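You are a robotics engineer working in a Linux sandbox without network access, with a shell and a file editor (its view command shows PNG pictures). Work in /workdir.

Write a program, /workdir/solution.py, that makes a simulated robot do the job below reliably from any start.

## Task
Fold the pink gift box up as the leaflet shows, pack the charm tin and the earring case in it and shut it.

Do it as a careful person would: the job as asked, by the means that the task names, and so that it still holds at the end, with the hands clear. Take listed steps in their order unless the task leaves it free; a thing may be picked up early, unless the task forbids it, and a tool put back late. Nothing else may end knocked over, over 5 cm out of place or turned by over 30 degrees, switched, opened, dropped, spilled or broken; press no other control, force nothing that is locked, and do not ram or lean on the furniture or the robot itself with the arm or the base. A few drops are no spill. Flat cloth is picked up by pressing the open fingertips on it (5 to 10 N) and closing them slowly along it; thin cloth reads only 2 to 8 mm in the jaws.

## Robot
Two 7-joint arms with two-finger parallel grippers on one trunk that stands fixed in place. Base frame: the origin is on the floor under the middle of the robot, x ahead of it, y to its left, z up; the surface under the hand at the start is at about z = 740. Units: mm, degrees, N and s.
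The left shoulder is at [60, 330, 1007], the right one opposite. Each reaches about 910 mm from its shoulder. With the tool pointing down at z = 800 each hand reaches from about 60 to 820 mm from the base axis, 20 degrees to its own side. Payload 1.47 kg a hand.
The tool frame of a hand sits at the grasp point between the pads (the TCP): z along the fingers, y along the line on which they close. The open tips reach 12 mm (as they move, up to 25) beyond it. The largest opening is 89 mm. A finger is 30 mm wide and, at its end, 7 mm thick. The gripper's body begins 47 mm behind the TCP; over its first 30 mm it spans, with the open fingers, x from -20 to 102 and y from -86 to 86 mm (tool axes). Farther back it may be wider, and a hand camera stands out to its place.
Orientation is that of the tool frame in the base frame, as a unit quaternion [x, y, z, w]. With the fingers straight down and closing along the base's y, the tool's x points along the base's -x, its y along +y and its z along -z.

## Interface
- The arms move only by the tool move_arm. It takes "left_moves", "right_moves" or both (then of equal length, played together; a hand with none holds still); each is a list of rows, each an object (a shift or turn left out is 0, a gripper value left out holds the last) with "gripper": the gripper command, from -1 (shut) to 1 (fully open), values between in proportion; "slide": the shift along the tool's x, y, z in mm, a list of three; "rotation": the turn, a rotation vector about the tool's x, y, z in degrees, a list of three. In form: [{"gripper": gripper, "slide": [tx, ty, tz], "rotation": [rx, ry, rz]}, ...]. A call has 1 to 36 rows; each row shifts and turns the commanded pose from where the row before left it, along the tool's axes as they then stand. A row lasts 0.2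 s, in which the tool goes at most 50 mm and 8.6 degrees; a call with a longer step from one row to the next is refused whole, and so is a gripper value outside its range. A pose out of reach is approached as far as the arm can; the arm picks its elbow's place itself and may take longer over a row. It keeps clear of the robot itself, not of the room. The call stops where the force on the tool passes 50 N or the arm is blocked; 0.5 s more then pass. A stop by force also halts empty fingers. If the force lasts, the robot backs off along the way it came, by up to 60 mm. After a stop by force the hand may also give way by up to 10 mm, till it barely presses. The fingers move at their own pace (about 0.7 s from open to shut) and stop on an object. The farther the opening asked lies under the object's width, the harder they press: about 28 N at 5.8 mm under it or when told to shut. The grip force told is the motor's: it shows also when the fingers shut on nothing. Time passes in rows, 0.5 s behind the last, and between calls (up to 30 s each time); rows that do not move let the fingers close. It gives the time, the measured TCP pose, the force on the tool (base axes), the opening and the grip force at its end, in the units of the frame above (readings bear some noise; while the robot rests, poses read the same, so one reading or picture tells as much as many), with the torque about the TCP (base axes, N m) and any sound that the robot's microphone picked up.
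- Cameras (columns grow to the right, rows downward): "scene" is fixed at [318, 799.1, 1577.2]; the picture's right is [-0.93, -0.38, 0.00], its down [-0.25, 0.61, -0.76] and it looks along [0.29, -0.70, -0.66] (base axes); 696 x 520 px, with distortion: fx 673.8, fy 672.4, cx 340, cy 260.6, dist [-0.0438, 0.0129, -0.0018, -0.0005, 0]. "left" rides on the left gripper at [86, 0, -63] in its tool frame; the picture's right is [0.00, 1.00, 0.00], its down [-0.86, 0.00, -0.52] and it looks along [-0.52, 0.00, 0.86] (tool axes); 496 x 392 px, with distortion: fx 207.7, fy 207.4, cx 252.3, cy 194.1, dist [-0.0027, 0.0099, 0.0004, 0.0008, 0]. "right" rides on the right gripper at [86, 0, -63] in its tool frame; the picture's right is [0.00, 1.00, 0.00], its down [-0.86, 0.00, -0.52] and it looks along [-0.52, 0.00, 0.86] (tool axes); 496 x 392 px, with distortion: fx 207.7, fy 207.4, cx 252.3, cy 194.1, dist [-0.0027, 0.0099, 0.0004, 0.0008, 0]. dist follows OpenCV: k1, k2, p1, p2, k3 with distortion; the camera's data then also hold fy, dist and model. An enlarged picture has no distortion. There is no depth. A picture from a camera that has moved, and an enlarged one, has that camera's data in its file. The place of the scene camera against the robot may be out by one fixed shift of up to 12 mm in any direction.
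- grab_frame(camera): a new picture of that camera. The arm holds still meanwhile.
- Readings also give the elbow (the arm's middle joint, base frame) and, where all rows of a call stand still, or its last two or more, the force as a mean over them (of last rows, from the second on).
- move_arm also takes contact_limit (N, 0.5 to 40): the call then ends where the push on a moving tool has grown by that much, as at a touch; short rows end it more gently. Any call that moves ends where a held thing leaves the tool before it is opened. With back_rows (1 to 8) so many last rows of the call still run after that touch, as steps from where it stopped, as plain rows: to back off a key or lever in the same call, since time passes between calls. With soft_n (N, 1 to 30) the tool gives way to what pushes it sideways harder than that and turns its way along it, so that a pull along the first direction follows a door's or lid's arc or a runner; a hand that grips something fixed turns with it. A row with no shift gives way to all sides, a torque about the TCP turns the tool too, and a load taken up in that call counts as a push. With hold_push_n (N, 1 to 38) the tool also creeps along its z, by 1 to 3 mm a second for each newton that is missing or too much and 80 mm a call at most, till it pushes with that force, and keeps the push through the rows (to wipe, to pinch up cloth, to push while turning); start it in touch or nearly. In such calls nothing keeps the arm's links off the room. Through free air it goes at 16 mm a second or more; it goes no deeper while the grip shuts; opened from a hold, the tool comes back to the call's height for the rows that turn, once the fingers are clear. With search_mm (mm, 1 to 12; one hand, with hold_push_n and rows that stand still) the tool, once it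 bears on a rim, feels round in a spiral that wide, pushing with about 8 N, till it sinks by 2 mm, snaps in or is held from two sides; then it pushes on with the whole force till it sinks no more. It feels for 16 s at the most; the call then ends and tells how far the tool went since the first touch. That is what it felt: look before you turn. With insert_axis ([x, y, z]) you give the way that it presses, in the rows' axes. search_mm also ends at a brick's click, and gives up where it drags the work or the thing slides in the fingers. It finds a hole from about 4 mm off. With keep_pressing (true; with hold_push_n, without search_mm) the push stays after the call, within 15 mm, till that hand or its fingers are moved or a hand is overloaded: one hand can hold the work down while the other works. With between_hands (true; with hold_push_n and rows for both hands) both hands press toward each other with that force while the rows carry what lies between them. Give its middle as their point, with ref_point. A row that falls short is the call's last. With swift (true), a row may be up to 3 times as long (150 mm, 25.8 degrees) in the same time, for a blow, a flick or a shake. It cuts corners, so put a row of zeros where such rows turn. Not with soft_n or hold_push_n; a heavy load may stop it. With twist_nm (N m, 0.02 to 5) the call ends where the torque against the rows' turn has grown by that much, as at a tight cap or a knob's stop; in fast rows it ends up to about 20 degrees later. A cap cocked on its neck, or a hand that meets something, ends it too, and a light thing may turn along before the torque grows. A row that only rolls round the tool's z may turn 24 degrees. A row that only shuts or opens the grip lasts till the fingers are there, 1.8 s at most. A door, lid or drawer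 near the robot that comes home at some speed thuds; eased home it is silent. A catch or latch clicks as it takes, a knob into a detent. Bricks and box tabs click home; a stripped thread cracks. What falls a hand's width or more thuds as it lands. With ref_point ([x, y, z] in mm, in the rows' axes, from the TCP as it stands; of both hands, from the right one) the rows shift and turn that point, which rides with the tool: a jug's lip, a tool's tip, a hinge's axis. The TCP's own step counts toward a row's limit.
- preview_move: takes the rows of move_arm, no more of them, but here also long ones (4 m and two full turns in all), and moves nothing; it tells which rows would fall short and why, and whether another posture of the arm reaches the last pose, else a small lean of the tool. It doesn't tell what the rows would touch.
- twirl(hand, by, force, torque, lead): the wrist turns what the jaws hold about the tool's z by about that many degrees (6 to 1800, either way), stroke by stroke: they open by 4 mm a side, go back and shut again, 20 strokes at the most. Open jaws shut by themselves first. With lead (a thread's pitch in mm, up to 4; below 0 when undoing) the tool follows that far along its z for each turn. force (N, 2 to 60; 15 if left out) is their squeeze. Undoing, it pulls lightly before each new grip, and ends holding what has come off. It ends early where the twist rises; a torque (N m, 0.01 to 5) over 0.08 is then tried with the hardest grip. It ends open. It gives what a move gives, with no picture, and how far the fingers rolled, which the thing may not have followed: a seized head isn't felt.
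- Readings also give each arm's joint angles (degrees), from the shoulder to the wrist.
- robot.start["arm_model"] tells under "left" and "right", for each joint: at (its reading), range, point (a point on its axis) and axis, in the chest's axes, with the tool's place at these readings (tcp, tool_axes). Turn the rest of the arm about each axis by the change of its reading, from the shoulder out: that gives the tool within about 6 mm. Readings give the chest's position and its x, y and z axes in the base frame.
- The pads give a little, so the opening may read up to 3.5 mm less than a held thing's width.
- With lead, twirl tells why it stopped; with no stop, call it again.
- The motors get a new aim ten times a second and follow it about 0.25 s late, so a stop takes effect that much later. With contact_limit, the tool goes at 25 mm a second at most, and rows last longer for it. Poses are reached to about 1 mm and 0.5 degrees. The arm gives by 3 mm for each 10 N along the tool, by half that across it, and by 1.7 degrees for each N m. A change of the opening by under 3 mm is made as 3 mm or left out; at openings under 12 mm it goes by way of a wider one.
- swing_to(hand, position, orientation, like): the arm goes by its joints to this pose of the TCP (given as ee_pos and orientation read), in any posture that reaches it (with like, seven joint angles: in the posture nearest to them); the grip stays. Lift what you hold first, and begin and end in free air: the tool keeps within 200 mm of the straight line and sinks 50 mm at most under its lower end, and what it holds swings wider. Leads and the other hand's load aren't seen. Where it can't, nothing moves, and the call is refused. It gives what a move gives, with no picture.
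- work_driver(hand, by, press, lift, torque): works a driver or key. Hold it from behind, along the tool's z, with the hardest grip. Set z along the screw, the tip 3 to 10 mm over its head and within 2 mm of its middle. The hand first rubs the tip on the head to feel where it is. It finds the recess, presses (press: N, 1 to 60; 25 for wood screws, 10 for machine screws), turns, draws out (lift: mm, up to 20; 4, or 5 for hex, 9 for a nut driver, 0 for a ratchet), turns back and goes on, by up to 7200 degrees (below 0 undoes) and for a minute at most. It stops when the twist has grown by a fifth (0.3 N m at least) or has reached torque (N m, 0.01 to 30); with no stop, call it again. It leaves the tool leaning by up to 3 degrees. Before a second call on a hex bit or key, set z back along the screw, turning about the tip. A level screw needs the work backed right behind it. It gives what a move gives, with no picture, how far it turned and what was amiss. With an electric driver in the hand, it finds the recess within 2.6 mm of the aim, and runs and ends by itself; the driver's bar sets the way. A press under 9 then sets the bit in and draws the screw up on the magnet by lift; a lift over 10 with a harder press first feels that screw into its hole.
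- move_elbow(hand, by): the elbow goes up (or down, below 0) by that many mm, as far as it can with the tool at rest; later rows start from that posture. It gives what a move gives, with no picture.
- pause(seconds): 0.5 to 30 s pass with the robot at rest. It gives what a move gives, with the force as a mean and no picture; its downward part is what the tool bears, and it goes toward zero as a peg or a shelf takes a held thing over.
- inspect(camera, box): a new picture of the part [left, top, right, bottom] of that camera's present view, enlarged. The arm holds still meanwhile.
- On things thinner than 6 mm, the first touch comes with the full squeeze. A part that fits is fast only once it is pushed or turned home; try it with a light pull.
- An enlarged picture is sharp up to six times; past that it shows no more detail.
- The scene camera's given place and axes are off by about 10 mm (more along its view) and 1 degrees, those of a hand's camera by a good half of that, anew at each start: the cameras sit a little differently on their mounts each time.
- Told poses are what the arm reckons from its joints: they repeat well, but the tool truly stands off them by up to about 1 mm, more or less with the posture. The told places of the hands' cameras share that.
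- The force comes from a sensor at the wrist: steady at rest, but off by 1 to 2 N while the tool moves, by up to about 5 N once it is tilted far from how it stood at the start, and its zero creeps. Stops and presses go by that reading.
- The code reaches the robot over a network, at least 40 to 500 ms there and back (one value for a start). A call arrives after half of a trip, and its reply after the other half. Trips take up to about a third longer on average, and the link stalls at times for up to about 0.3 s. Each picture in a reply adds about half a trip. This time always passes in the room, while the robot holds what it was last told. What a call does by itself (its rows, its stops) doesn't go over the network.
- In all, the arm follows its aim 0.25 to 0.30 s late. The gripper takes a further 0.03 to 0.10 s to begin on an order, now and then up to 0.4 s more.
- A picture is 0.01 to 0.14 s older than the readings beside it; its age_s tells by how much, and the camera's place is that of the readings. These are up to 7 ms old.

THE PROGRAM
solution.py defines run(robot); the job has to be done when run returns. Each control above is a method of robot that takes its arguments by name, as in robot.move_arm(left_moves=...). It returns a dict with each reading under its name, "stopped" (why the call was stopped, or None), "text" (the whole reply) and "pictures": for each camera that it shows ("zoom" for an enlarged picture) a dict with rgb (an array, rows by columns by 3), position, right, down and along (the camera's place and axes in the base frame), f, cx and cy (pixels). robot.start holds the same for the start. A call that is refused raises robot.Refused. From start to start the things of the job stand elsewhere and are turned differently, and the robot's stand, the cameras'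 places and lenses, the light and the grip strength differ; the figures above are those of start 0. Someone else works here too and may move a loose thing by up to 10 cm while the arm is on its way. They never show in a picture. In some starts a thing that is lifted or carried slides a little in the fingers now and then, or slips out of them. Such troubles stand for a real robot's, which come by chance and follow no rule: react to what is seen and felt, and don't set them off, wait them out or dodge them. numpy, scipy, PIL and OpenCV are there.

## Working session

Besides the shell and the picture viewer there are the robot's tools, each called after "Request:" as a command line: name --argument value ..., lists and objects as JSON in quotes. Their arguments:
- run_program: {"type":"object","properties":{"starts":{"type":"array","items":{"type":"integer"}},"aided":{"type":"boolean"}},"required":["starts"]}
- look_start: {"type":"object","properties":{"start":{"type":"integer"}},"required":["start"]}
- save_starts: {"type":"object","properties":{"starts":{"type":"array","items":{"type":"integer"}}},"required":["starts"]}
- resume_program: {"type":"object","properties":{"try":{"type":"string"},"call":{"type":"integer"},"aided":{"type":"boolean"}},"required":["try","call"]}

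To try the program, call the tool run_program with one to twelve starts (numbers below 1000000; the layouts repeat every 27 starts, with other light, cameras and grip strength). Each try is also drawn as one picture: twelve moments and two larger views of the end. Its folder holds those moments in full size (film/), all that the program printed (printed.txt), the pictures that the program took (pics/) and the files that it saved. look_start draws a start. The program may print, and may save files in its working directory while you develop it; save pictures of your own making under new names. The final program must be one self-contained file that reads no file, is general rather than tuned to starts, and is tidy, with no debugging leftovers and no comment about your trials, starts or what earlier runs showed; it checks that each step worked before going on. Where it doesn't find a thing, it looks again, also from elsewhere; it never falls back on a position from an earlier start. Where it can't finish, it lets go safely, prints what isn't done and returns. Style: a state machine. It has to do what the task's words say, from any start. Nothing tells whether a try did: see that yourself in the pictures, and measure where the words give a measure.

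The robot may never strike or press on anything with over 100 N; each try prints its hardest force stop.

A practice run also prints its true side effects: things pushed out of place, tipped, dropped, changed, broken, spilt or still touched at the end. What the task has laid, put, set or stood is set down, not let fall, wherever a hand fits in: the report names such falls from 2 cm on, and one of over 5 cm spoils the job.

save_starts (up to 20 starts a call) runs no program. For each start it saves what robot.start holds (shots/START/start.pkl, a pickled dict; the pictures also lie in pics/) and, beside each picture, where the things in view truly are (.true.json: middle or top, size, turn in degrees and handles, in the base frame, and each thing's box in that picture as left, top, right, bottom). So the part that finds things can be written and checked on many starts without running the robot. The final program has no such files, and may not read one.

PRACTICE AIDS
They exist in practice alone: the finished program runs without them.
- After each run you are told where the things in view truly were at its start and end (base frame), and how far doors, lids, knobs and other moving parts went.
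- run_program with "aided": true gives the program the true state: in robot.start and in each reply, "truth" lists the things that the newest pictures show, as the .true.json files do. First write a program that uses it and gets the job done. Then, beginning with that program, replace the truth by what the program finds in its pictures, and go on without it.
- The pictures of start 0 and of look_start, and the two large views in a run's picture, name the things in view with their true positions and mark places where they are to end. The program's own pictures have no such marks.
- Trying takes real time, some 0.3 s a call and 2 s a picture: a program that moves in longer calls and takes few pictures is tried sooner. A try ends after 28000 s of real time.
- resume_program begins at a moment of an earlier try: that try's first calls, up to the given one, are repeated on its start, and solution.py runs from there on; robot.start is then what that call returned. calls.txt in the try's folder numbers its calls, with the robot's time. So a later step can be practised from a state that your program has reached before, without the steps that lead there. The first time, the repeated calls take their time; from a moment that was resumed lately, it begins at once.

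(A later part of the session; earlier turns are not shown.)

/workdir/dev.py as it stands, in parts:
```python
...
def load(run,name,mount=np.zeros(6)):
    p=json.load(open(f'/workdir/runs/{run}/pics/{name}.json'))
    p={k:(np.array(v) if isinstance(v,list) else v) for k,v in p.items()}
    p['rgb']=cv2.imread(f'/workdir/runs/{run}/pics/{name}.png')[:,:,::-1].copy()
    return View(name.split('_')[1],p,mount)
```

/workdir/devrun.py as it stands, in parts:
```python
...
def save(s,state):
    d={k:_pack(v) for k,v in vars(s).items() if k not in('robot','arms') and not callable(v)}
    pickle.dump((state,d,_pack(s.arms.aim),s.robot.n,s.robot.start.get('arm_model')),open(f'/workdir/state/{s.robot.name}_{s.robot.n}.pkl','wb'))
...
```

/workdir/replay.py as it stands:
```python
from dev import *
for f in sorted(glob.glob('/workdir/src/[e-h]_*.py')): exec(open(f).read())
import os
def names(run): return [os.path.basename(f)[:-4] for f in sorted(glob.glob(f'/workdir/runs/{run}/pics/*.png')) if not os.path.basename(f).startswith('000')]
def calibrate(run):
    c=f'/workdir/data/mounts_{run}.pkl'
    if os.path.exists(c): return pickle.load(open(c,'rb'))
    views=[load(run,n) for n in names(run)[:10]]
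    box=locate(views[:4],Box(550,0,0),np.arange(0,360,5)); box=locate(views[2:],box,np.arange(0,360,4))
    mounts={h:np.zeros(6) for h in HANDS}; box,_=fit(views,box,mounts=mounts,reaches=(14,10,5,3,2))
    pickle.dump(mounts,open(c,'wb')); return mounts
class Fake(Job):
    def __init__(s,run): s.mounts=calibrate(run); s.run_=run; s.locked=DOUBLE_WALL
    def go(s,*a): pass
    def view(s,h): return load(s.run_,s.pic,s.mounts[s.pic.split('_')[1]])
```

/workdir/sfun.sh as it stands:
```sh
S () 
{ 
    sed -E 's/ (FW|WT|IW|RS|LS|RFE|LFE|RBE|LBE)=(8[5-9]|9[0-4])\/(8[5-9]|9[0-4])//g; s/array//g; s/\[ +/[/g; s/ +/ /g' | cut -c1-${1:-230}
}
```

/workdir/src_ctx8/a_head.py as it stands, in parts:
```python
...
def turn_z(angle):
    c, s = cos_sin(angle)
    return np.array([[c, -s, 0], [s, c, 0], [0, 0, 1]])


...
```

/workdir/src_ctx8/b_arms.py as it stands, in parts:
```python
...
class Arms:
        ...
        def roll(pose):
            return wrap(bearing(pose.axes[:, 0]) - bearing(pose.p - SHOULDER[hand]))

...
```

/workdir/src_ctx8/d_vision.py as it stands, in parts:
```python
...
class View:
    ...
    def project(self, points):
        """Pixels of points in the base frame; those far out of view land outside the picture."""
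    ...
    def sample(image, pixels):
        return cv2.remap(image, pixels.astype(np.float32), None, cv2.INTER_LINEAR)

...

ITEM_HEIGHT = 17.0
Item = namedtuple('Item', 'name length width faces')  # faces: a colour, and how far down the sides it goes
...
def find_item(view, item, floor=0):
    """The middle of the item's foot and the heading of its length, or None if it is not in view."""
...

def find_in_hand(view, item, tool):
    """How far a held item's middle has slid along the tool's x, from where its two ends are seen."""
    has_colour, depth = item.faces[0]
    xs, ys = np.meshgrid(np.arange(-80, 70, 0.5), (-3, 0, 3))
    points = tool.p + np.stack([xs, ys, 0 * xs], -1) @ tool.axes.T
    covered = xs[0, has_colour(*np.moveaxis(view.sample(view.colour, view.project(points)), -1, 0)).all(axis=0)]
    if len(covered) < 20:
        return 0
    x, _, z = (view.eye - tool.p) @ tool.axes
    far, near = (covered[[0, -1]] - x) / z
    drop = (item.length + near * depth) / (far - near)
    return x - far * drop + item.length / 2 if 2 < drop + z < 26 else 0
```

```bash
cd /workdir; . ./sfun.sh; for f in logs/0[3-9]*.txt logs/1*.txt; do grep -m1 "^[0-9]* bear_on_back_ears l" $f | sed -E "s/^[0-9]+ bear_on_back_ears//; s/oF\[[^]]*\]//; s/\| true \[[^]]*\]//; s/(FW|WT|IW)=[^ ]*//g; s/\/[0-9]+//g; s/ +/ /g; s/^/$(basename $f .txt)/"; done | cut -c1-150
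```

```text
031 l[-2.2 66.8 39.5] F[-3.2 -0.4 15.6] w78.0 -90.0 err[0.1 0.8] 0.1 RS=92 RFE=88 RBE=87 LS=92 LFE=88 LBE=87
032 l[-2.7 67.1 38.2] F[-2.2 -0.1 12.7] w78.7 -94.0 err[-0. 1.6] 0.1 RS=92 RFE=88 RBE=88 LS=92 LFE=88 LBE=87
033 l[-1.4 65.8 31.4] F[-0.2 0.5 9.9] w77.5 -86.0 err[0.4 0. ] -0.3 RS=92 RFE=88 RBE=94 LS=92 LFE=88 LBE=94
034 l[ 3.3 64. 38.6] F[ 2.3 0.2 12.1] w77.4 -89.0 err[1.4 1.5] -0.2 RS=92 RFE=88 RBE=90 LS=92 LFE=88 LBE=92
035 l[ 2.7 65.3 37.8] F[ 0.1 -1.3 10.3] w77.9 -93.0 err[1.8 1.2] -0.3 RS=92 RFE=88 RBE=87 LS=92 LFE=88 LBE=88
036 l[ 3.7 64.1 38.9] F[ 1.9 -0.2 13.1] w78.5 -87.0 err[-0. 0.8] -0.7 RS=92 RFE=88 RBE=87 LS=92 LFE=88 LBE=90
037 l[ 4.2 63.5 38.8] F[ 1. -0.5 12.3] w78.5 -89.0 err[ 0.7 -0.1] -0.1 RS=92 RFE=88 RBE=89 LS=92 LFE=88 LBE=91
038 l[ 3.5 66.9 39.2] F[ 1.7 0.7 11.3] w77.6 -88.0 err[-0.3 -1. ] -0.2 RS=92 RFE=88 RBE=88 LS=92 LFE=88 LBE=91
040 l[ 0.1 64.9 33.7] F[0.2 0.8 8.1] w77.2 -87.0 err[-0.8 1.4] -0.2 RS=92 RFE=88 RBE=91 LS=92 LFE=88 LBE=94
041 l[-0. 63.8 35.2] F[ 0. 0.2 10.7] w78.1 -88.0 err[0.2 0.5] 0.2 RS=92 RFE=88 RBE=91 LS=92 LFE=88 LBE=90
042 l[-0.9 66.4 35.8] F[0. 0.5 8. ] w78.8 -92.0 err[-0.5 1.6] -0.0 RS=92 RFE=88 RBE=91 LS=92 LFE=88 LBE=91
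044 l[ 3.5 64.3 38.5] F[ 1. 0.4 10.4] w78.5 -89.0 err[1.1 1.5] -0.2 RS=92 RFE=88 RBE=88 LS=92 LFE=88 LBE=90
045 l[ 2.2 65.8 37.6] F[ 0.2 0.5 10.7] w77.1 -90.0 err[ 0.3 -0.6] 0.2 RS=92 RFE=88 RBE=85 LS=92 LFE=88 LBE=89
046 l[ 1.6 64.5 37.9] F[ 0. -0.2 9.3] w78.0 -92.0 err[1. 2.] -0.3 RS=92 RFE=88 RBE=88 LS=92 LFE=88 LBE=88
047 l[-1. 66.2 39.6] F[-2.1 -0.6 13.7] w78.9 -92.0 err[-0.3 0.4] 0.1 RS=92 RFE=88 RBE=88 LS=92 LFE=88 LBE=87
048 l[-1.3 66.2 40.4] F[-2.9 -1.4 15.1] w78.8 -87.0 err[-0.2 -0.2] -0.4 RS=92 RFE=88 RBE=87 LS=92 LFE=88 LBE=88
049 l[-1.1 65. 22.3] F[-0.5 -0.1 5.7] w78.8 -89.0 err[-0.6 0.9] -0.1 RS=92 RFE=88 RBE=95 LS=92 LFE=88 LBE=96
050 l[ 2.1 65.5 37.6] F[ 0.5 0.6 10.3] w77.3 -92.0 err[-0.8 0.6] -0.5 RS=92 RFE=88 RBE=86 LS=92 LFE=88 LBE=88
051 l[ 1.7 65.3 33.6] F[ 0.1 -0.2 9.9] w77.7 -91.0 err[0.9 0.6] -0.4 RS=92 RFE=88 RBE=90 LS=92 LFE=88 LBE=90
052 l[ 0. 65.7 39.3] F[0.3 0.7 9.8] w77.5 -92.0 err[-0. 0.8] 0.1 RS=92 RFE=88 RBE=88 LS=92 LFE=88 LBE=89
053 l[ 0.3 64.3 41.6] F[-2.5 -0.7 16.6] w78.7 -88.0 err[-0.1 0.1] -0.3 RS=92 RFE=88 RBE=89 LS=92 LFE=88 LBE=90
054 l[-1.5 66.8 40.3] F[-2.1 -0.4 12.6] w79.2 -91.0 err[0.2 0.9] -0.6 RS=92 RFE=88 RBE=88 LS=92 LFE=88 LBE=87
055 l[ 1.7 64.9 38.7] F[-0.1 -0.2 9.9] w77.5 -93.0 err[ 1.1 -1.1] -0.8 RS=92 RFE=88 RBE=86 LS=92 LFE=88 LBE=89
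056 l[ 3. 64.7 38.6] F[ 2.4 -0. 9.4] w76.9 -92.0 err[1.3 0.6] 0.2 RS=92 RFE=88 RBE=87 LS=91 LFE=87 LBE=89
057 l[ 1. 66.5 38.2] F[-0.5 0.3 9.5] w78.0 -89.0 err[ 0.7 -1.1] -0.5 RS=92 RFE=88 RBE=87 LS=92 LFE=88 LBE=89
058 l[ 0.4 64.4 37.8] F[ 0.2 0.5 11. ] w78.1 -89.0 err[2.2 0.8] -0.7 RS=92 RFE=88 RBE=90 LS=92 LFE=88 LBE=90
059 l[ 2.5 65.7 39.6] F[ 1.9 1.1 10.1] w77.5 -91.0 err[-0.6 1.2] -0.0 RS=92 RFE=88 RBE=88 LS=92 LFE=88 LBE=90
060 l[-1. 66.5 39.1] F[-2.3 -0.3 12.6] w77.5 -89.0 err[-0.7 0.7] -0.2 RS=92 RFE=88 RBE=87 LS=92 LFE=88 LBE=88
061 l[-0.9 63. 33.5] F[-0.3 -0.6 6.1] w77.5 -88.0 err[ 0.6 -0.2] -0.2 RS=91 RFE=87 RBE=87 LS=91 LFE=87 LBE=89
062 l[-1.5 67.6 39.3] F[-3.8 -1.1 12.7] w78.3 -87.0 err[-0.2 0.6] -0.3 RS=92 RFE=88 RBE=87 LS=92 LFE=88 LBE=87
063 l[ 1.2 64.7 39.6] F[ 0. 0.1 11.1] w78.0 -93.0 err[0.7 0.5] -0.1 RS=92 RFE=88 RBE=88 LS=92 LFE=88 LBE=89
064 l[ 0.7 65.3 38.5] F[-0.7 0. 9.6] w77.6 -93.0 err[0.7 0.1] 0.3 RS=92 RFE=88 RBE=88 LS=92 LFE=88 LBE=89
065 l[-2.5 64.5 38.2] F[-3.7 0. 13.1] w79.7 -89.0 err[-3. -1.2] 0.3 RS=92 RFE=88 RBE=89 LS=92 LFE=88 LBE=88
066 l[ 2.2 66.4 39.3] F[ 0.2 0. 10.8] w77.6 -91.0 err[0.1 0.1] -0.5 RS=92 RFE=88 RBE=88 LS=92 LFE=88 LBE=88
067 l[ 1.2 64.4 37.4] F[-0.9 -1. 9.6] w78.0 -90.0 err[2. 0.5] -0.2 RS=92 RFE=88 RBE=87 LS=92 LFE=88 LBE=87
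068 l[ 0. 64.2 38.7] F[-0.8 0.3 10.3] w77.7 -93.0 err[0.2 0.1] -0.5 RS=92 RFE=88 RBE=89 LS=92 LFE=88 LBE=89
069 l[ 2.2 65.4 35.6] F[ 0.4 -0. 10.5] w77.6 -86.0 err[-0.6 -0.1] -0.6 RS=92 RFE=88 RBE=85 LS=92 LFE=88 LBE=92
071 l[-1.1 67.3 39.2] F[-1.5 -0.3 11.6] w78.9 -92.0 err[-0.3 0.8] -0.1 RS=92 RFE=88 RBE=88 LS=92 LFE=88 LBE=88
072 l[-0.2 66.4 40.6] F[-3. -0.6 17.5] w79.6 -87.0 err[0.5 0.1] -0.3 BW=3 RS=92 RFE=88 RBE=87 LS=92 LFE=88 LBE=87
073 l[ 0.4 65. 35.1] F[-0.1 -0.3 6.3] w76.0 -91.0 err[1. 1.2] 0.0 RS=92 RFE=88 RBE=89 LS=92 LFE=88 LBE=89
074 l[ 1.8 67.1 38.8] F[-0.2 -0.2 9.8] w78.5 -89.0 err[1. 0.4] 0.1 RS=92 RFE=88 RBE=87 LS=92 LFE=88 LBE=87
075 l[ 1.2 64.2 35.9] F[ 0.1 0. 10.8] w78.1 -86.0 err[-1.3 -0.3] -0.5 RS=92 RFE=88 RBE=87 LS=92 LFE=88 LBE=89
076 l[-0.6 68.6 36.5] F[ 0.1 -0.4 6.6] w77.2 -93.0 err[-0.4 0.7] -0.7 RS=91 RFE=88 RBE=88 LS=92 LFE=88 LBE=87
077 l[-0.3 65.7 39. ] F[-0. 0.2 10.4] w77.0 -93.0 err[0.3 1.5] -0.5 RS=92 RFE=88 RBE=89 LS=92 LFE=88 LBE=89
078 l[-0.8 65.2 38. ] F[0.1 0.2 9.4] w77.1 -97.0 err[1.5 1.2] -0.1 RS=92 RFE=88 RBE=89 LS=92 LFE=88 LBE=90
079 l[-0.2 67.7 37.4] F[-0.1 -0. 10.1] w77.3 -87.0 err[0.8 0.2] -0.2 RS=92 RFE=88 RBE=87 LS=92 LFE=88 LBE=88
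080 l[ 2.8 63.6 39.3] F[ 1.2 -0.2 8.8] w78.4 -92.0 err[ 1.3 -1.8] -1.2 RS=92 RFE=88 RBE=87 LS=92 LFE=88 LBE=88
081 l[-0.1 64.4 35.3] F[0.1 0.6 6.4] w77.3 -99.0 err[-0.6 1.3] 0.1 RS=92 RFE=88 RBE=90 LS=92 LFE=88 LBE=91
082 l[ 0.5 66.7 37.1] F[ 0.2 -0.1 10. ] w77.7 -84.0 err[ 0.4 -0.6] -0.6 RS=92 RFE=88 RBE=89 LS=92 LFE=88 LBE=90
083 l[ 3.9 63.4 38.5] F[ 1.6 -0.7 11.2] w78.8 -80.0 err[ 0.7 -0.5] 0.2 RS=92 RFE=88 RBE=89 LS=92 LFE=88 LBE=92
084 l[ 0.8 66.1 38.5] F[-0.3 -0.6 10.4] w77.9 -91.0 err[1.3 0.9] -0.3 RS=92 RFE=88 RBE=86 LS=92 LFE=88 LBE=86
085 l[ 1.2 66.1 39.4] F[ 0.9 -0.3 13.3] w78.0 -95.0 err[1. 0.7] -1.0 RS=92 RFE=88 RBE=87 LS=92 LFE=88 LBE=88
086 l[ 0.4 66.5 37.8] F[-0.3 0.7 10.5] w77.1 -90.0 err[ 0.9 -0.7] 0.1 RS=92 RFE=88 RBE=88 LS=92 LFE=88 LBE=89
087 l[ 4.1 65. 38.1] F[ 1.6 0.5 11.7] w78.0 -86.0 err[-0.6 -0.2] -0.5 RS=92 RFE=88 RBE=89 LS=92 LFE=88 LBE=91
089 l[-2.5 65.3 39.8] F[-3.9 -1.1 13.6] w79.2 -87.0 err[-0.8 0. ] -0.1 RS=92 RFE=88 RBE=88 LS=92 LFE=88 LBE=88
090 l[-2.2 66. 40.2] F[-4.3 -0.6 14. ] w77.5 -89.0 err[-0.6 -0.4] -0.4 RS=92 RFE=88 RBE=87 LS=92 LFE=88 LBE=88
091 l[ 0.3 64.1 33.5] F[-1.1 -0.2 6.3] w77.4 -88.0 err[1.4 0.9] -0.3 RS=91 RFE=87 RBE=94 LS=92 LFE=88 LBE=93
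092 l[ 1.1 66.1 37.3] F[-0.3 0.4 10.4] w77.9 -88.0 err[-0.5 0.4] -0.6 RS=92 RFE=88 RBE=90 LS=92 LFE=88 LBE=90
093 l[ 0.4 65.5 37.7] F[-0.6 -0.5 8.8] w77.1 -91.0 err[1. 1.1] -0.2 RS=92 RFE=88 RBE=87 LS=92 LFE=88 LBE=88
094 l[ 3.5 63.3 40. ] F[ 0.8 -0.8 12. ] w78.0 -89.0 err[ 1.6 -0.6] -0.5 RS=92 RFE=88 RBE=87 LS=92 LFE=88 LBE=89
095 l[-3.4 65.9 38.9] F[-3.7 -0.5 12.2] w77.2 -89.0 err[0.8 0.2] -0.6 RS=92 RFE=88 RBE=87 LS=92 LFE=88 LBE=88
096 l[ 2.6 63. 33.7] F[3.1 0.6 7.1] w77.2 -87.0 err[10.6 1.6] 0.1 RS=92 RFE=88 RBE=85 LS=74 LFE=79 LBE=88
097 l[ 1.4 66.1 39.4] F[ 0.7 -0.1 10.8] w77.5 -92.0 err[1.1 1.5] -0.7 RS=92 RFE=88 RBE=88 LS=92 LFE=88 LBE=90
098 l[ 0.6 65.3 39. ] F[ 0.4 -0.4 10.3] w77.5 -93.0 err[1. 1.7] -0.2 RS=92 RFE=88 RBE=89 LS=92 LFE=88 LBE=89
099 l[ 3.3 65.3 39.3] F[ 1. -0.1 12.6] w77.5 -93.0 err[-0.9 0.2] 0.3 RS=92 RFE=88 RBE=86 LS=92 LFE=88 LBE=87
100 l[ 3.2 66.5 38.3] F[ 2. -0.4 11.5] w78.0 -86.0 err[1.3 0.3] -0.6 RS=92 RFE=88 RBE=87 LS=92 LFE=88 LBE=89
```

```bash
cd /workdir; cat dev.py | head -40; cat > t24.py <<'E'
from replay import *
import json
from PIL import Image
tiles=[]
for run,truth in (('073_start2',(474,-136,748)),('073_start4',(474,-39,751)),('073_start10',(476,-134,748)),('073_start5',(476,-115,763))):
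    m=calibrate(run); ns=names(run); seen=[]
    ns=ns[-14:] if run!='073_start2' else ns[-22:]
    for n in ns:
        v=load(run,n,m[n.split('_')[1]]); px=v.project(np.array(truth,float))
        if not(10<px[0]<486 and 10<px[1]<382) or any(np.linalg.norm(v.eye-e)<15 for e in seen): continue
        seen.append(v.eye); 
        c=cv2.getRectSubPix(v.picture['rgb'],(90,90),(float(px[0]),float(px[1]))); c=cv2.resize(c,None,fx=2.5,fy=2.5,interpolation=cv2.INTER_CUBIC)
        cv2.putText(c,'%s %s %s'%(run[9:],n[:3],np.round(v.eye-truth).astype(int)),(2,12),0,0.4,(255,0,0)); tiles.append(c)
while len(tiles)%7: tiles.append(tiles[0]*0)
Image.fromarray(np.vstack([np.hstack(tiles[i:i+7]) for i in range(0,len(tiles),7)])).save('my/a.png')
E
python t24.py
```

```text
import pickle,json,time,glob
for f in sorted(glob.glob('/workdir/src/[a-d]_*.py')): exec(open(f).read())
np.set_printoptions(precision=2,suppress=True,linewidth=160)
def overlay(v,box,k=2,edges=True):
    im=cv2.resize(v.picture['rgb'],None,fx=k,fy=k,interpolation=cv2.INTER_CUBIC)
    S=lambda p:np.round(((p+0.5)*k-0.5)*16).astype(np.int32)
    for _,pl in box.faces(v.eye).values(): cv2.polylines(im,[S(v.project(pl))],True,(0,0,255),1,cv2.LINE_AA,4)
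    if edges:
        e=find_edges(v,box,2)
        for p,f in zip(e.pixel,e.found): cv2.circle(im,tuple(int(x) for x in S(p)),24,(0,200,0) if f else (255,0,0),-1,cv2.LINE_AA,4)
    return im
def sheet(ims,name,cols=3):
    h,w=ims[0].shape[:2]; ims=[cv2.resize(i,(w,h)) for i in ims]+[np.zeros_like(ims[0])]*(-len(ims)%cols)
    cv2.imwrite('/workdir/my/'+name,np.vstack([np.hstack(ims[i:i+cols]) for i in range(0,len(ims),cols)])[:,:,::-1])
def truth(s):
    T={}
    for c in('scene','left','right'):
        for t in json.load(open(f'/workdir/shots/{s}/pics/000_{c}.true.json'))['things']: T[t['name']]=t
    return T
def load(run,name,mount=np.zeros(6)):
    p=json.load(open(f'/workdir/runs/{run}/pics/{name}.json'))
    p={k:(np.array(v) if isinstance(v,list) else v) for k,v in p.items()}
    p['rgb']=cv2.imread(f'/workdir/runs/{run}/pics/{name}.png')[:,:,::-1].copy()
    return View(name.split('_')[1],p,mount)
```

View /workdir/my/a.png

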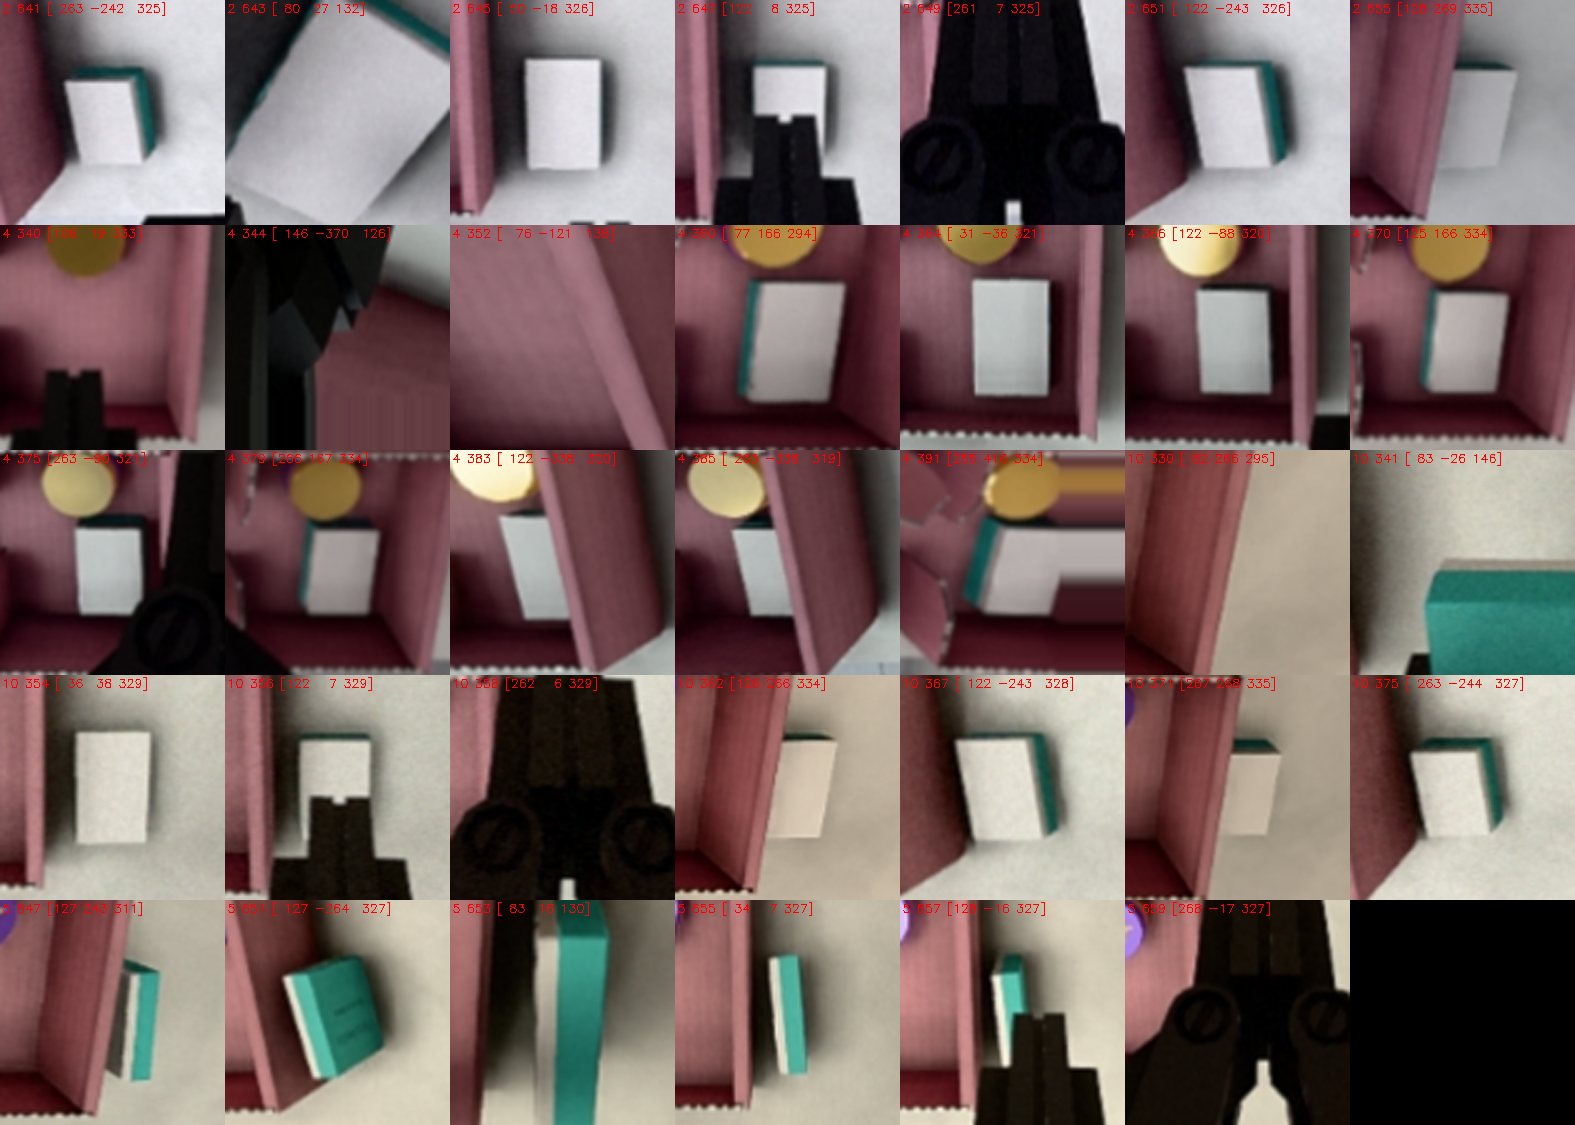

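```bash
cd /workdir; rm -rf src_ctx9; cp -r src src_ctx9; cat > t25.py <<'E'
from replay import *
def blobs(view, mask, height):
    mask = cv2.morphologyEx(mask.astype(np.uint8), cv2.MORPH_CLOSE, np.ones((5, 5)))
    for contour in cv2.findContours(mask, cv2.RETR_LIST, cv2.CHAIN_APPROX_SIMPLE)[0]:
        if -cv2.contourArea(contour, oriented=True) < 240: continue
        rays = view.rays(contour / 2 - 0.25)
        if rays[:, 2].max() < -0.2:
            yield np.float32(view.eye + rays * (height - view.eye[2]) / rays[:, 2:])[:, :2].copy()
if __name__=='__main__':
  for run,n in (('073_start1','365_left'),('073_start6','366_left'),('073_start1','345_left')):
    v=load(run,n,calibrate(run)['left']); colours = np.moveaxis(cv2.resize(v.colour, None, fx=2, fy=2), -1, 0)
    print(run,v.eye,find_item(v,TIN))
    for f in (gold,purple):
        for b in blobs(v,f(*colours),757): print('  ',f.__name__,np.array(sum(map(list,cv2.minAreaRect(b)[:2]),[])))
  for run,ns in (('073_start2',('641_right','643_right','645_right','651_right')),('073_start4',('360_left','364_right','366_right')),('073_start10',('354_right','367_right'))):
    for n in ns:
        v=load(run,n,calibrate(run)[n.split('_')[1]]); colours = np.moveaxis(cv2.resize(v.colour, None, fx=2, fy=2), -1, 0)
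        print(run,n,v.eye)
        for level in np.arange(0.35,1.1,0.05):
            mask=(colours.min(axis=0)>level)
            for b in blobs(v,mask,757):
                (x,y),size,h=cv2.minAreaRect(b); mis=abs(max(size)-70)+abs(min(size)-46)
                if mis<20: print('   %.2f (%.0f %.0f) %.1f %.1f h%.0f fill %.2f'%(level,x,y,max(size),min(size),h,cv2.contourArea(b)/size[0]/size[1]))
E
python t25.py
```

```text
073_start1 [744.15 -60.05 887.31] Sighting(p=array([679.36, -22.29, 740.  ]), heading=106.23283767700195, misfit=11.441184997558594)
   gold [682.1  -23.36  48.01  47.82]
   purple [701.76 -35.59  37.01  11.52]
073_start6 [746.85 -54.64 887.33] Sighting(p=array([675.47, -17.5 , 740.  ]), heading=110.53385543823242, misfit=10.881706237792969)
   gold [677.91 -18.73  47.45  49.32]
   purple [697.55 -29.98  39.58  13.28]
073_start1 [741.78 -61.02 886.09] Sighting(p=array([679.72, -22.25, 740.  ]), heading=105.98455619812012, misfit=11.403335571289062)
   gold [681.82 -23.52  47.01  48.52]
   purple [700.82 -36.7   37.73  11.55]
073_start2 641_right [ 736.6  -378.3  1072.86]
   0.50 (360 -387) 84.8 46.0 h0 fill 0.55
   0.55 (360 -386) 82.4 45.0 h0 fill 0.54
073_start2 643_right [ 553.85 -108.64  880.26]
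   0.60 (345 -37) 59.4 53.9 h2 fill 0.41
   0.65 (342 -188) 63.8 42.5 h15 fill 0.71
   0.85 (461 -483) 78.6 45.9 h85 fill 0.28
073_start2 645_right [ 524.11 -153.93 1074.05]
   0.65 (258 -344) 50.7 46.1 h82 fill 0.43
   0.75 (100 -482) 77.6 33.7 h65 fill 0.55
   0.90 (473 -139) 66.9 38.6 h0 fill 0.90
   0.95 (473 -143) 65.7 32.0 h89 fill 0.85
073_start2 651_right [ 595.92 -378.81 1073.84]
   0.90 (472 -138) 67.5 39.9 h89 fill 0.83
   0.95 (472 -142) 65.7 31.3 h90 fill 0.87
   1.00 (273 57) 59.9 36.7 h76 fill 0.70
073_start4 360_left [ 551.08  127.46 1044.98]
   0.35 (472 -40) 70.8 49.3 h90 fill 0.95
   0.40 (472 -40) 70.0 48.7 h90 fill 0.95
   0.45 (472 -40) 70.0 47.8 h90 fill 0.94
   0.50 (472 -40) 68.5 47.1 h90 fill 0.94
   0.55 (473 -40) 67.7 46.3 h90 fill 0.90
   0.60 (473 -40) 65.4 45.4 h90 fill 0.84
   0.65 (479 -40) 53.9 44.3 h90 fill 0.84
073_start4 364_right [ 505.48  -75.11 1071.76]
   0.45 (474 -38) 70.2 46.1 h0 fill 0.97
   0.50 (474 -38) 70.0 45.8 h0 fill 0.96
   0.55 (474 -38) 68.8 45.5 h0 fill 0.97
   0.60 (246 -174) 78.8 36.8 h64 fill 0.38
   0.60 (474 -38) 68.9 44.9 h90 fill 0.96
   0.65 (474 -38) 68.0 44.2 h0 fill 0.97
   0.70 (474 -38) 67.8 44.1 h0 fill 0.96
   0.75 (474 -39) 66.6 43.8 h0 fill 0.91
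   0.80 (108 -308) 72.6 54.1 h57 fill 0.32
   0.80 (475 -38) 65.8 42.7 h0 fill 0.82
   0.85 (109 -302) 68.7 47.1 h61 fill 0.27
073_start4 366_right [ 595.98 -127.41 1071.46]
   0.35 (152 316) 68.2 54.5 h86 fill 0.46
   0.45 (473 -38) 70.4 46.5 h89 fill 0.95
   0.45 (525 -6) 87.6 46.7 h50 fill 0.62
   0.50 (473 -38) 70.2 46.3 h90 fill 0.95
   0.55 (473 -38) 69.1 45.3 h90 fill 0.96
   0.60 (473 -38) 68.5 45.0 h89 fill 0.95
   0.65 (473 -38) 67.6 44.7 h1 fill 0.95
   0.70 (473 -38) 66.8 43.9 h1 fill 0.91
   0.75 (473 -38) 66.9 43.1 h0 fill 0.83
   0.80 (478 -37) 55.9 41.8 h89 fill 0.77
073_start10 354_right [ 512.39  -95.91 1077.49]
   0.45 (135 80) 69.5 37.0 h46 fill 0.37
   0.50 (506 68) 68.7 49.5 h90 fill 0.46
   0.65 (119 -325) 69.5 33.4 h16 fill 0.47
   0.85 (476 -134) 69.0 42.7 h1 fill 0.97
   0.90 (476 -134) 68.0 42.1 h0 fill 0.96
   0.95 (476 -134) 67.2 41.2 h1 fill 0.86
   1.00 (476 -138) 66.7 32.4 h90 fill 0.88
073_start10 367_right [ 598.18 -376.81 1076.4 ]
   0.95 (476 -136) 67.1 35.0 h1 fill 0.90
```

```bash
cd /workdir; python - <<'E'
s=open('src/d_vision.py').read()
a=s.index('ITEM_HEIGHT = 17.0'); b=s.index('def find_in_hand')
s=s[:a]+'''ITEM_HEIGHT, FLAT = 17.0, 12.0
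Item = namedtuple('Item', 'name length width faces')  # faces: a colour, and how far down the sides it shows
TIN = Item('charm tin', 50, 50, ((purple, 7), (gold, 3)))
CASE = Item('earring case', 70, 46, ((teal, 12),))
Sighting = namedtuple('Sighting', 'p heading misfit')  # an item that lies flat has a misfit under FLAT


def patches(view, has_colour, height):
    """The outlines of a colour's patches over the table, if they are `height` over it."""
    colours = np.moveaxis(cv2.resize(view.colour, None, fx=2, fy=2), -1, 0)
    mask = cv2.morphologyEx(has_colour(*colours).astype(np.uint8), cv2.MORPH_CLOSE, np.ones((5, 5)))
    for contour in cv2.findContours(mask, cv2.RETR_EXTERNAL, cv2.CHAIN_APPROX_SIMPLE)[0]:
        rays = view.rays(contour / 2 - 0.25)
        if cv2.contourArea(contour) > 240 and rays[:, 2].max() < -0.2:
            outline = (view.eye + rays * (TABLE + height - view.eye[2]) / rays[:, 2:])[:, :2]
            if (np.abs(outline.mean(axis=0) - (550, 0)) < (300, 620)).all():
                yield cv2.convexHull(np.float32(outline).copy())


def find_top(view, item, floor=0):
    """The middle of the item's foot and the heading of its length, if a coloured face lies on top."""
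    best = None
    for has_colour, depth in item.faces:
        for hull in patches(view, has_colour, floor + ITEM_HEIGHT):
            parallax = (view.eye[:2] - hull.mean(axis=0)) * depth / (view.eye[2] - TABLE - ITEM_HEIGHT + depth)
            area, face = cv2.intersectConvexConvex(hull, np.float32(hull - parallax))
            if area <= 0:
                continue
            (x, y), size, heading = cv2.minAreaRect(face)
            misfit = abs(max(size) - item.length) + abs(min(size) - item.width)
            if misfit < (best.misfit if best else FLAT):
                best = Sighting(np.array([x, y, TABLE + floor]), heading + 90 * (size[1] > size[0]), misfit)
    return best


def find_overturned(view, item, near):
    """The case's underside is white: a rectangle that is brighter than its shadow on all four sides."""
    grid = np.dstack([*np.meshgrid(np.arange(-130, 131), np.arange(-130, 131)), np.zeros((261, 261))])
    whiteness, best = view.colour.min(axis=-1), (0, None)
    for heading in range(0, 180, 2):
        points = near + grid @ turn_z(heading).T
        white = view.sample(whiteness, view.project(points + Z * ITEM_HEIGHT))
        steps = []
        for axis, size, band in ((1, item.length, (3, item.width - 8)), (0, item.width, (item.length - 8, 3))):
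            mean = cv2.blur(white, band)
            steps += [np.roll(mean, side * (size // 2 - 4), axis) - np.roll(mean, side * (size // 2 + 2), axis)
                      for side in (1, -1)]
        even = cv2.erode(white, np.ones((item.width - 14, item.length - 14))) > 0.4
        score = np.prod(steps, axis=0) * (np.min(steps, axis=0) > 0.03) * even * (np.abs(grid).max(axis=-1) < 90)
        if score.max() > best[0]:
            best = score.max(), Sighting(points.reshape(-1, 3)[score.argmax()], heading, 0)
    return best[1]


def find_upended(view, item, near):
    """An item that leans or stands on edge: the middle of what shows of its colours."""
    hulls = [hull for has_colour, _ in item.faces for hull in patches(view, has_colour, 42)]
    if not hulls:
        return None
    largest = max(hulls, key=cv2.contourArea).mean(axis=0)
    (x, y), size, heading = cv2.minAreaRect(np.concatenate(
        [hull for hull in hulls if np.linalg.norm(hull.mean(axis=0) - largest) < 30]))
    return Sighting(np.array([x, y, near[2]]), heading + 90 * (size[1] > size[0]), FLAT)


def find_item(view, item, near):
    """An item as it lies, maybe after a fall; `near` is a point on its floor where it may be."""
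    return (find_top(view, item, near[2] - TABLE) or item is CASE and find_overturned(view, item, near)
            or find_upended(view, item, near))


'''+s[b:]
open('src/d_vision.py','w').write(s)
E
cat > t26.py <<'E'
from replay import *
for run,item,truth,k in (('073_start1',TIN,(680,-23,740),16),('073_start6',TIN,(675,-18,740),16),('073_start3',TIN,(594,-17,740),11),('073_start7',TIN,(571,-18,742.7),11),('073_start2',CASE,(474,-136,740),22),('073_start4',CASE,(474,-39,742.7),11),('073_start4',TIN,(541,-21,742.7),16),('073_start10',CASE,(476,-134,740),11),('073_start5',CASE,(476,-115,740),14)):
    m=calibrate(run); seen=[]; print(run,item.name)
    for n in names(run)[-k:]:
        v=load(run,n,m[n.split('_')[1]])
        if any(np.linalg.norm(v.eye-e)<15 for e in seen): continue
        seen.append(v.eye); t=time.time(); s=find_item(v,item,np.array(truth,float)+(20,-20,0))
        print('  ',n,np.round(v.eye-truth),s and (np.round(s.p-truth,1)[:2],round(s.heading),round(s.misfit,1)),'%.1f'%(time.time()-t))
E
python t26.py | sed 's/array//; s/  */ /g'
```

```text
073_start1 charm tin
 327_left [ 64. -37. 145.] (([1.7, 0.2]), 88, 6.4) 0.0
 334_left [-132. 153. 293.] (([-0.5, 1. ]), 147, 4.1) 0.0
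073_start6 charm tin
 328_left [ 72. -36. 149.] (([2. , 0.1]), 106, 5.6) 0.0
 335_left [-118. 153. 298.] (([-0.2, 1.3]), 144, 3.9) 0.0
073_start3 charm tin
 304_left [-45. 154. 308.] (([2.2, 8.2]), 89, 12.0) 0.0
 306_left [ 30. 3. 348.] (([4.3, 0. ]), 90, 12.0) 0.0
 310_right [ 3. -115. 341.] (([ 1.1, -5.8]), 91, 12.0) 0.0
 314_left [ 3. 154. 345.] (([-173.1, 539.7]), 180, 12.0) 0.0
 318_right [ 144. -114. 340.] (([ 7.1, -7. ]), 105, 12.0) 0.0
 323_left [142. 152. 346.] (([-71.8, 539.3]), 1, 12.0) 0.0
 327_right [ 5. -365. 342.] (([ 0.7, -33.8]), 91, 12.0) 0.0
 329_right [ 145. -366. 341.] (([ 6.7, -18.8]), 107, 12.0) 0.0
 333_left [ 3. 403. 346.] (([-25.4, 570.2]), 180, 12.0) 0.0
 335_left [143. 403. 347.] (([ 61.8, 569.6]), 0, 12.0) 0.0
073_start7 charm tin
 330_left [-17. 154. 297.] (([3. , 6.5]), 94, 12.0) 0.0
 332_left [ 50. 2. 337.] (([-0.7, 0.6]), 90, 12.0) 0.0
 337_right [ 27. -113. 340.] (([-0.4, -4.5]), 96, 12.0) 0.0
 341_left [ 28. 152. 338.] (([1. , 5.8]), 90, 12.0) 0.0
 345_right [ 167. -114. 340.] (([-3.5, -2.7]), 92, 12.0) 0.0
 349_left [167. 151. 337.] (([-55.2, 542.4]), 0, 12.0) 0.0
 353_right [ 24. -363. 341.] (([ 0.7, -25.1]), 92, 12.0) 0.0
 355_right [ 165. -362. 341.] (([ -3.2, -11.5]), 91, 12.0) 0.0
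 359_left [ 25. 403. 338.] (([ 18.3, 573. ]), 0, 12.0) 0.0
 362_left [165. 403. 338.] (([ 99.5, 572.9]), 0, 12.0) 0.0
073_start2 earring case
 641_right [ 263. -242. 333.] (([-2., -1.]), 0, 0) 1.1
 643_right [ 80. 27. 140.] (([ 2., -1.]), 0, 0) 1.2
 645_right [ 50. -18. 334.] (([-1., -1.]), 0, 0) 1.0
 647_right [122. 8. 333.] None 1.0
 649_right [261. 7. 333.] None 1.0
 651_right [ 122. -243. 334.] (([-1., -1.]), 0, 0) 1.0
 655_left [128. 269. 343.] (([-2., -2.]), 0, 0) 1.0
073_start4 earring case
 360_left [ 77. 166. 302.] (([-1., 0.]), 0, 0) 1.0
 364_right [ 31. -36. 329.] (([0., 0.]), 0, 0) 1.0
 366_right [122. -88. 329.] (([-1., 0.]), 0, 0) 1.0
 370_left [125. 166. 342.] (([-1.3, 0.8]), 178, 0) 1.0
 375_right [263. -90. 329.] (([-1.3, 0.8]), 178, 0) 1.0
 379_left [266. 167. 343.] (([-2., 0.]), 0, 0) 1.0
 383_right [ 122. -338. 328.] (([-0.7, 5. ]), 6, 0) 1.1
 385_right [ 263. -338. 327.] (([-0.8, 4.6]), 4, 0) 1.0
 389_left [126. 417. 342.] (([224.9, 657.8]), 83, 12.0) 1.0
 391_left [266. 416. 342.] (([-1.5, 0.6]), 4, 0) 1.0
073_start4 charm tin
 327_left [ 10. 142. 303.] (([-15.9, 2.4]), 138, 4.0) 0.0
 340_left [ 39. 1. 341.] (([-0. , 0.2]), 91, 3.4) 0.0
 344_right [ 79. -388. 134.] None 0.0
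 352_right [ 9. -139. 146.] (([ -1. , -40.2]), 157, 12.0) 0.0
 364_right [-36. -54. 329.] (([1. , 0.8]), 91, 4.5) 0.0
 366_right [ 55. -106. 329.] (([ 2.7, -20.1]), 173, 12.0) 0.0
 370_left [ 58. 148. 342.] (([-0.1, -0.8]), 39, 0.7) 0.0
 375_right [ 196. -108. 329.] (([16.9, -8.8]), 154, 12.0) 0.0
 379_left [199. 149. 343.] (([-3.5, -0. ]), 90, 5.3) 0.0
 383_right [ 55. -356. 328.] None 0.0
 385_right [ 196. -356. 327.] None 0.0
 389_left [ 59. 399. 342.] (([ 0.6, 46. ]), 15, 12.0) 0.0
 391_left [199. 398. 342.] (([-2.1, -3.5]), 1, 6.6) 0.0
073_start10 earring case
 350_left [ 82. 266. 301.] (([ 0.7, -0.3]), 178, 0) 0.7
 354_right [ 36. 38. 337.] (([0.2, 1.3]), 2, 0) 0.7
 356_right [122. 7. 337.] None 0.7
 358_right [262. 6. 337.] None 0.7
 362_left [126. 266. 342.] (([1., 2.]), 0, 0) 0.7
 367_right [ 122. -243. 336.] (([1., 1.]), 0, 0) 0.8
 371_left [267. 268. 343.] (([1., 2.]), 0, 0) 0.7
 375_right [ 263. -244. 335.] (([2., 1.]), 0, 0) 0.7
 379_left [126. 514. 342.] None 0.7
 381_left [266. 514. 341.] None 0.8
073_start5 earring case
 647_left [127. 243. 334.] (([ 2.2, -5.4]), 12, 12.0) 0.9
 651_right [ 127. -264. 350.] (([ 3. , -17.4]), 5, 12.0) 1.0
 653_right [ 83. 16. 153.] (([ 80. , -17.9]), 2, 0) 1.0
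 655_right [ 34. 7. 350.] (([-65.6, 5.1]), 146, 0) 1.0
 657_right [128. -16. 350.] (([15.8, -3.1]), 5, 12.0) 1.0
 659_right [268. -17. 350.] None 1.0
```

```bash
cd /workdir; nproc; python - <<'E'
s=open('src/d_vision.py').read()
a=s.index('def find_overturned'); b=s.index('def find_item')
s=s[:a]+'''def find_overturned(view, item, near):
    """The case's underside is an even white rectangle, brighter than its shadow on all four sides."""
    grid = np.dstack([*np.meshgrid(np.arange(-130, 131), np.arange(-130, 131)), np.zeros((261, 261))])
    whiteness, best = np.log(cv2.blur(view.colour.min(axis=-1), (2, 2), anchor=(0, 0)) + 0.02), (0, None)
    whiteness = np.log(cv2.GaussianBlur(view.colour.min(axis=-1), (3, 3), 0) + 0.02)
    inside = np.ones((item.width - 12, item.length - 12))
    for heading in range(0, 180, 2):
        points = near + grid @ turn_z(heading).T
        white = view.sample(whiteness, view.project(points + Z * ITEM_HEIGHT))
        steps = []
        for axis, size, band in ((1, item.length, (1, item.width - 8)), (0, item.width, (item.length - 8, 1))):
            mean = cv2.blur(white, band)
            steps += [np.roll(mean, side * (size // 2 - 4), axis) - np.roll(mean, side * (size // 2 + 1), axis)
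                      for side in (1, -1)]
        darkest = cv2.erode(white, inside)
        is_even = (darkest > -1) & (cv2.dilate(white, inside) - darkest < EVEN)
        score = np.prod(steps, axis=0) * (np.min(steps, axis=0) > STEP) * is_even * (np.abs(grid).max(axis=-1) < 90)
        if score.max() > best[0]:
            k=np.unravel_index(score.argmax(),score.shape); global INFO; INFO=(score.max()**.25,np.min(steps,axis=0)[k],darkest[k],(cv2.dilate(white, inside) - darkest)[k])
            best = score.max(), Sighting(points.reshape(-1, 3)[score.argmax()], heading, 0)
    return best[1]
EVEN,STEP=0.6,0.02

def find_upended(view, item, near):
    """An item that leans or stands on edge: the middle of what shows of its colours."""
    hulls = [hull for has_colour, _ in item.faces for hull in patches(view, has_colour, 42)
             if np.linalg.norm(hull.mean(axis=0) - near[:2]) < 160]
    if not hulls:
        return None
    (x, y), size, heading = cv2.minAreaRect(np.concatenate(hulls))
    return Sighting(np.array([x, y, near[2]]), heading + 90 * (size[1] > size[0]), FLAT)


'''+s[b:]
open('src/d_vision.py','w').write(s)
E
cat > t27.py <<'E'
from replay import *
from multiprocessing import Pool
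import random
jobs=[]
for run,truth,k in (('073_start2',(474,-136,740),22),('073_start4',(474,-39,742.7),11),('073_start10',(476,-134,740),11),('073_start5',(476,-115,740),14)):
    seen=[]
    for n in names(run)[-k:]:
        e=np.array(json.load(open(f'runs/{run}/pics/{n}.json'))['position'])
        if any(np.linalg.norm(e-x)<15 for x in seen) or np.linalg.norm(e[:2]-truth[:2])>200: continue
        seen.append(e); jobs.append((run,n,np.array(truth,float)))
random.seed(1); runs=[os.path.basename(r) for r in glob.glob('runs/0[67][15]_*') if int(r.split('start')[1])>200]
for r in runs:
    for n in random.sample(names(r)[:10],2)+random.sample(names(r)[-16:],8): jobs.append((r,n,None))
def f(j):
    run,n,truth=j; v=load(run,n,calibrate(run)[n.split('_')[1]])
    near=truth+(20,-20,0) if truth is not None else level(v.eye)+(-50,0,740)
    s=find_overturned(v,CASE,near)
    if s or truth is not None: return run,n,(np.round(v.eye-truth) if truth is not None else 'FALSE'),s and (np.round(s.p-(truth if truth is not None else 0))[:2],s.heading,np.array(INFO))
with Pool(2) as p:
    for r in p.map(f,jobs):
        if r: print(*r)
print(len(jobs))
E
time python t27.py | sed 's/array//g; s/  */ /g' | head -70
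```

```text
2multiprocessing.pool.RemoteTraceback: 
"""
Traceback (most recent call last):
  File "/workdir/t27.py", line 18, in f
    if s or truth is not None: return run,n,(np.round(v.eye-truth) if truth is not None else 'FALSE'),s and (np.round(s.p-(truth if truth is not None else 0))[:2],s.heading,np.array(INFO))
                                                                                                                                                                                      ^^^^
NameError: name 'INFO' is not defined
"""

The above exception was the direct cause of the following exception:

Traceback (most recent call last):
  File "/workdir/t27.py", line 20, in <module>
    for r in p.map(f,jobs):
             ~~~~~^^^^^^^^
NameError: name 'INFO' is not defined

real	0m6.037s
user	0m9.447s
sys	0m1.816s
```

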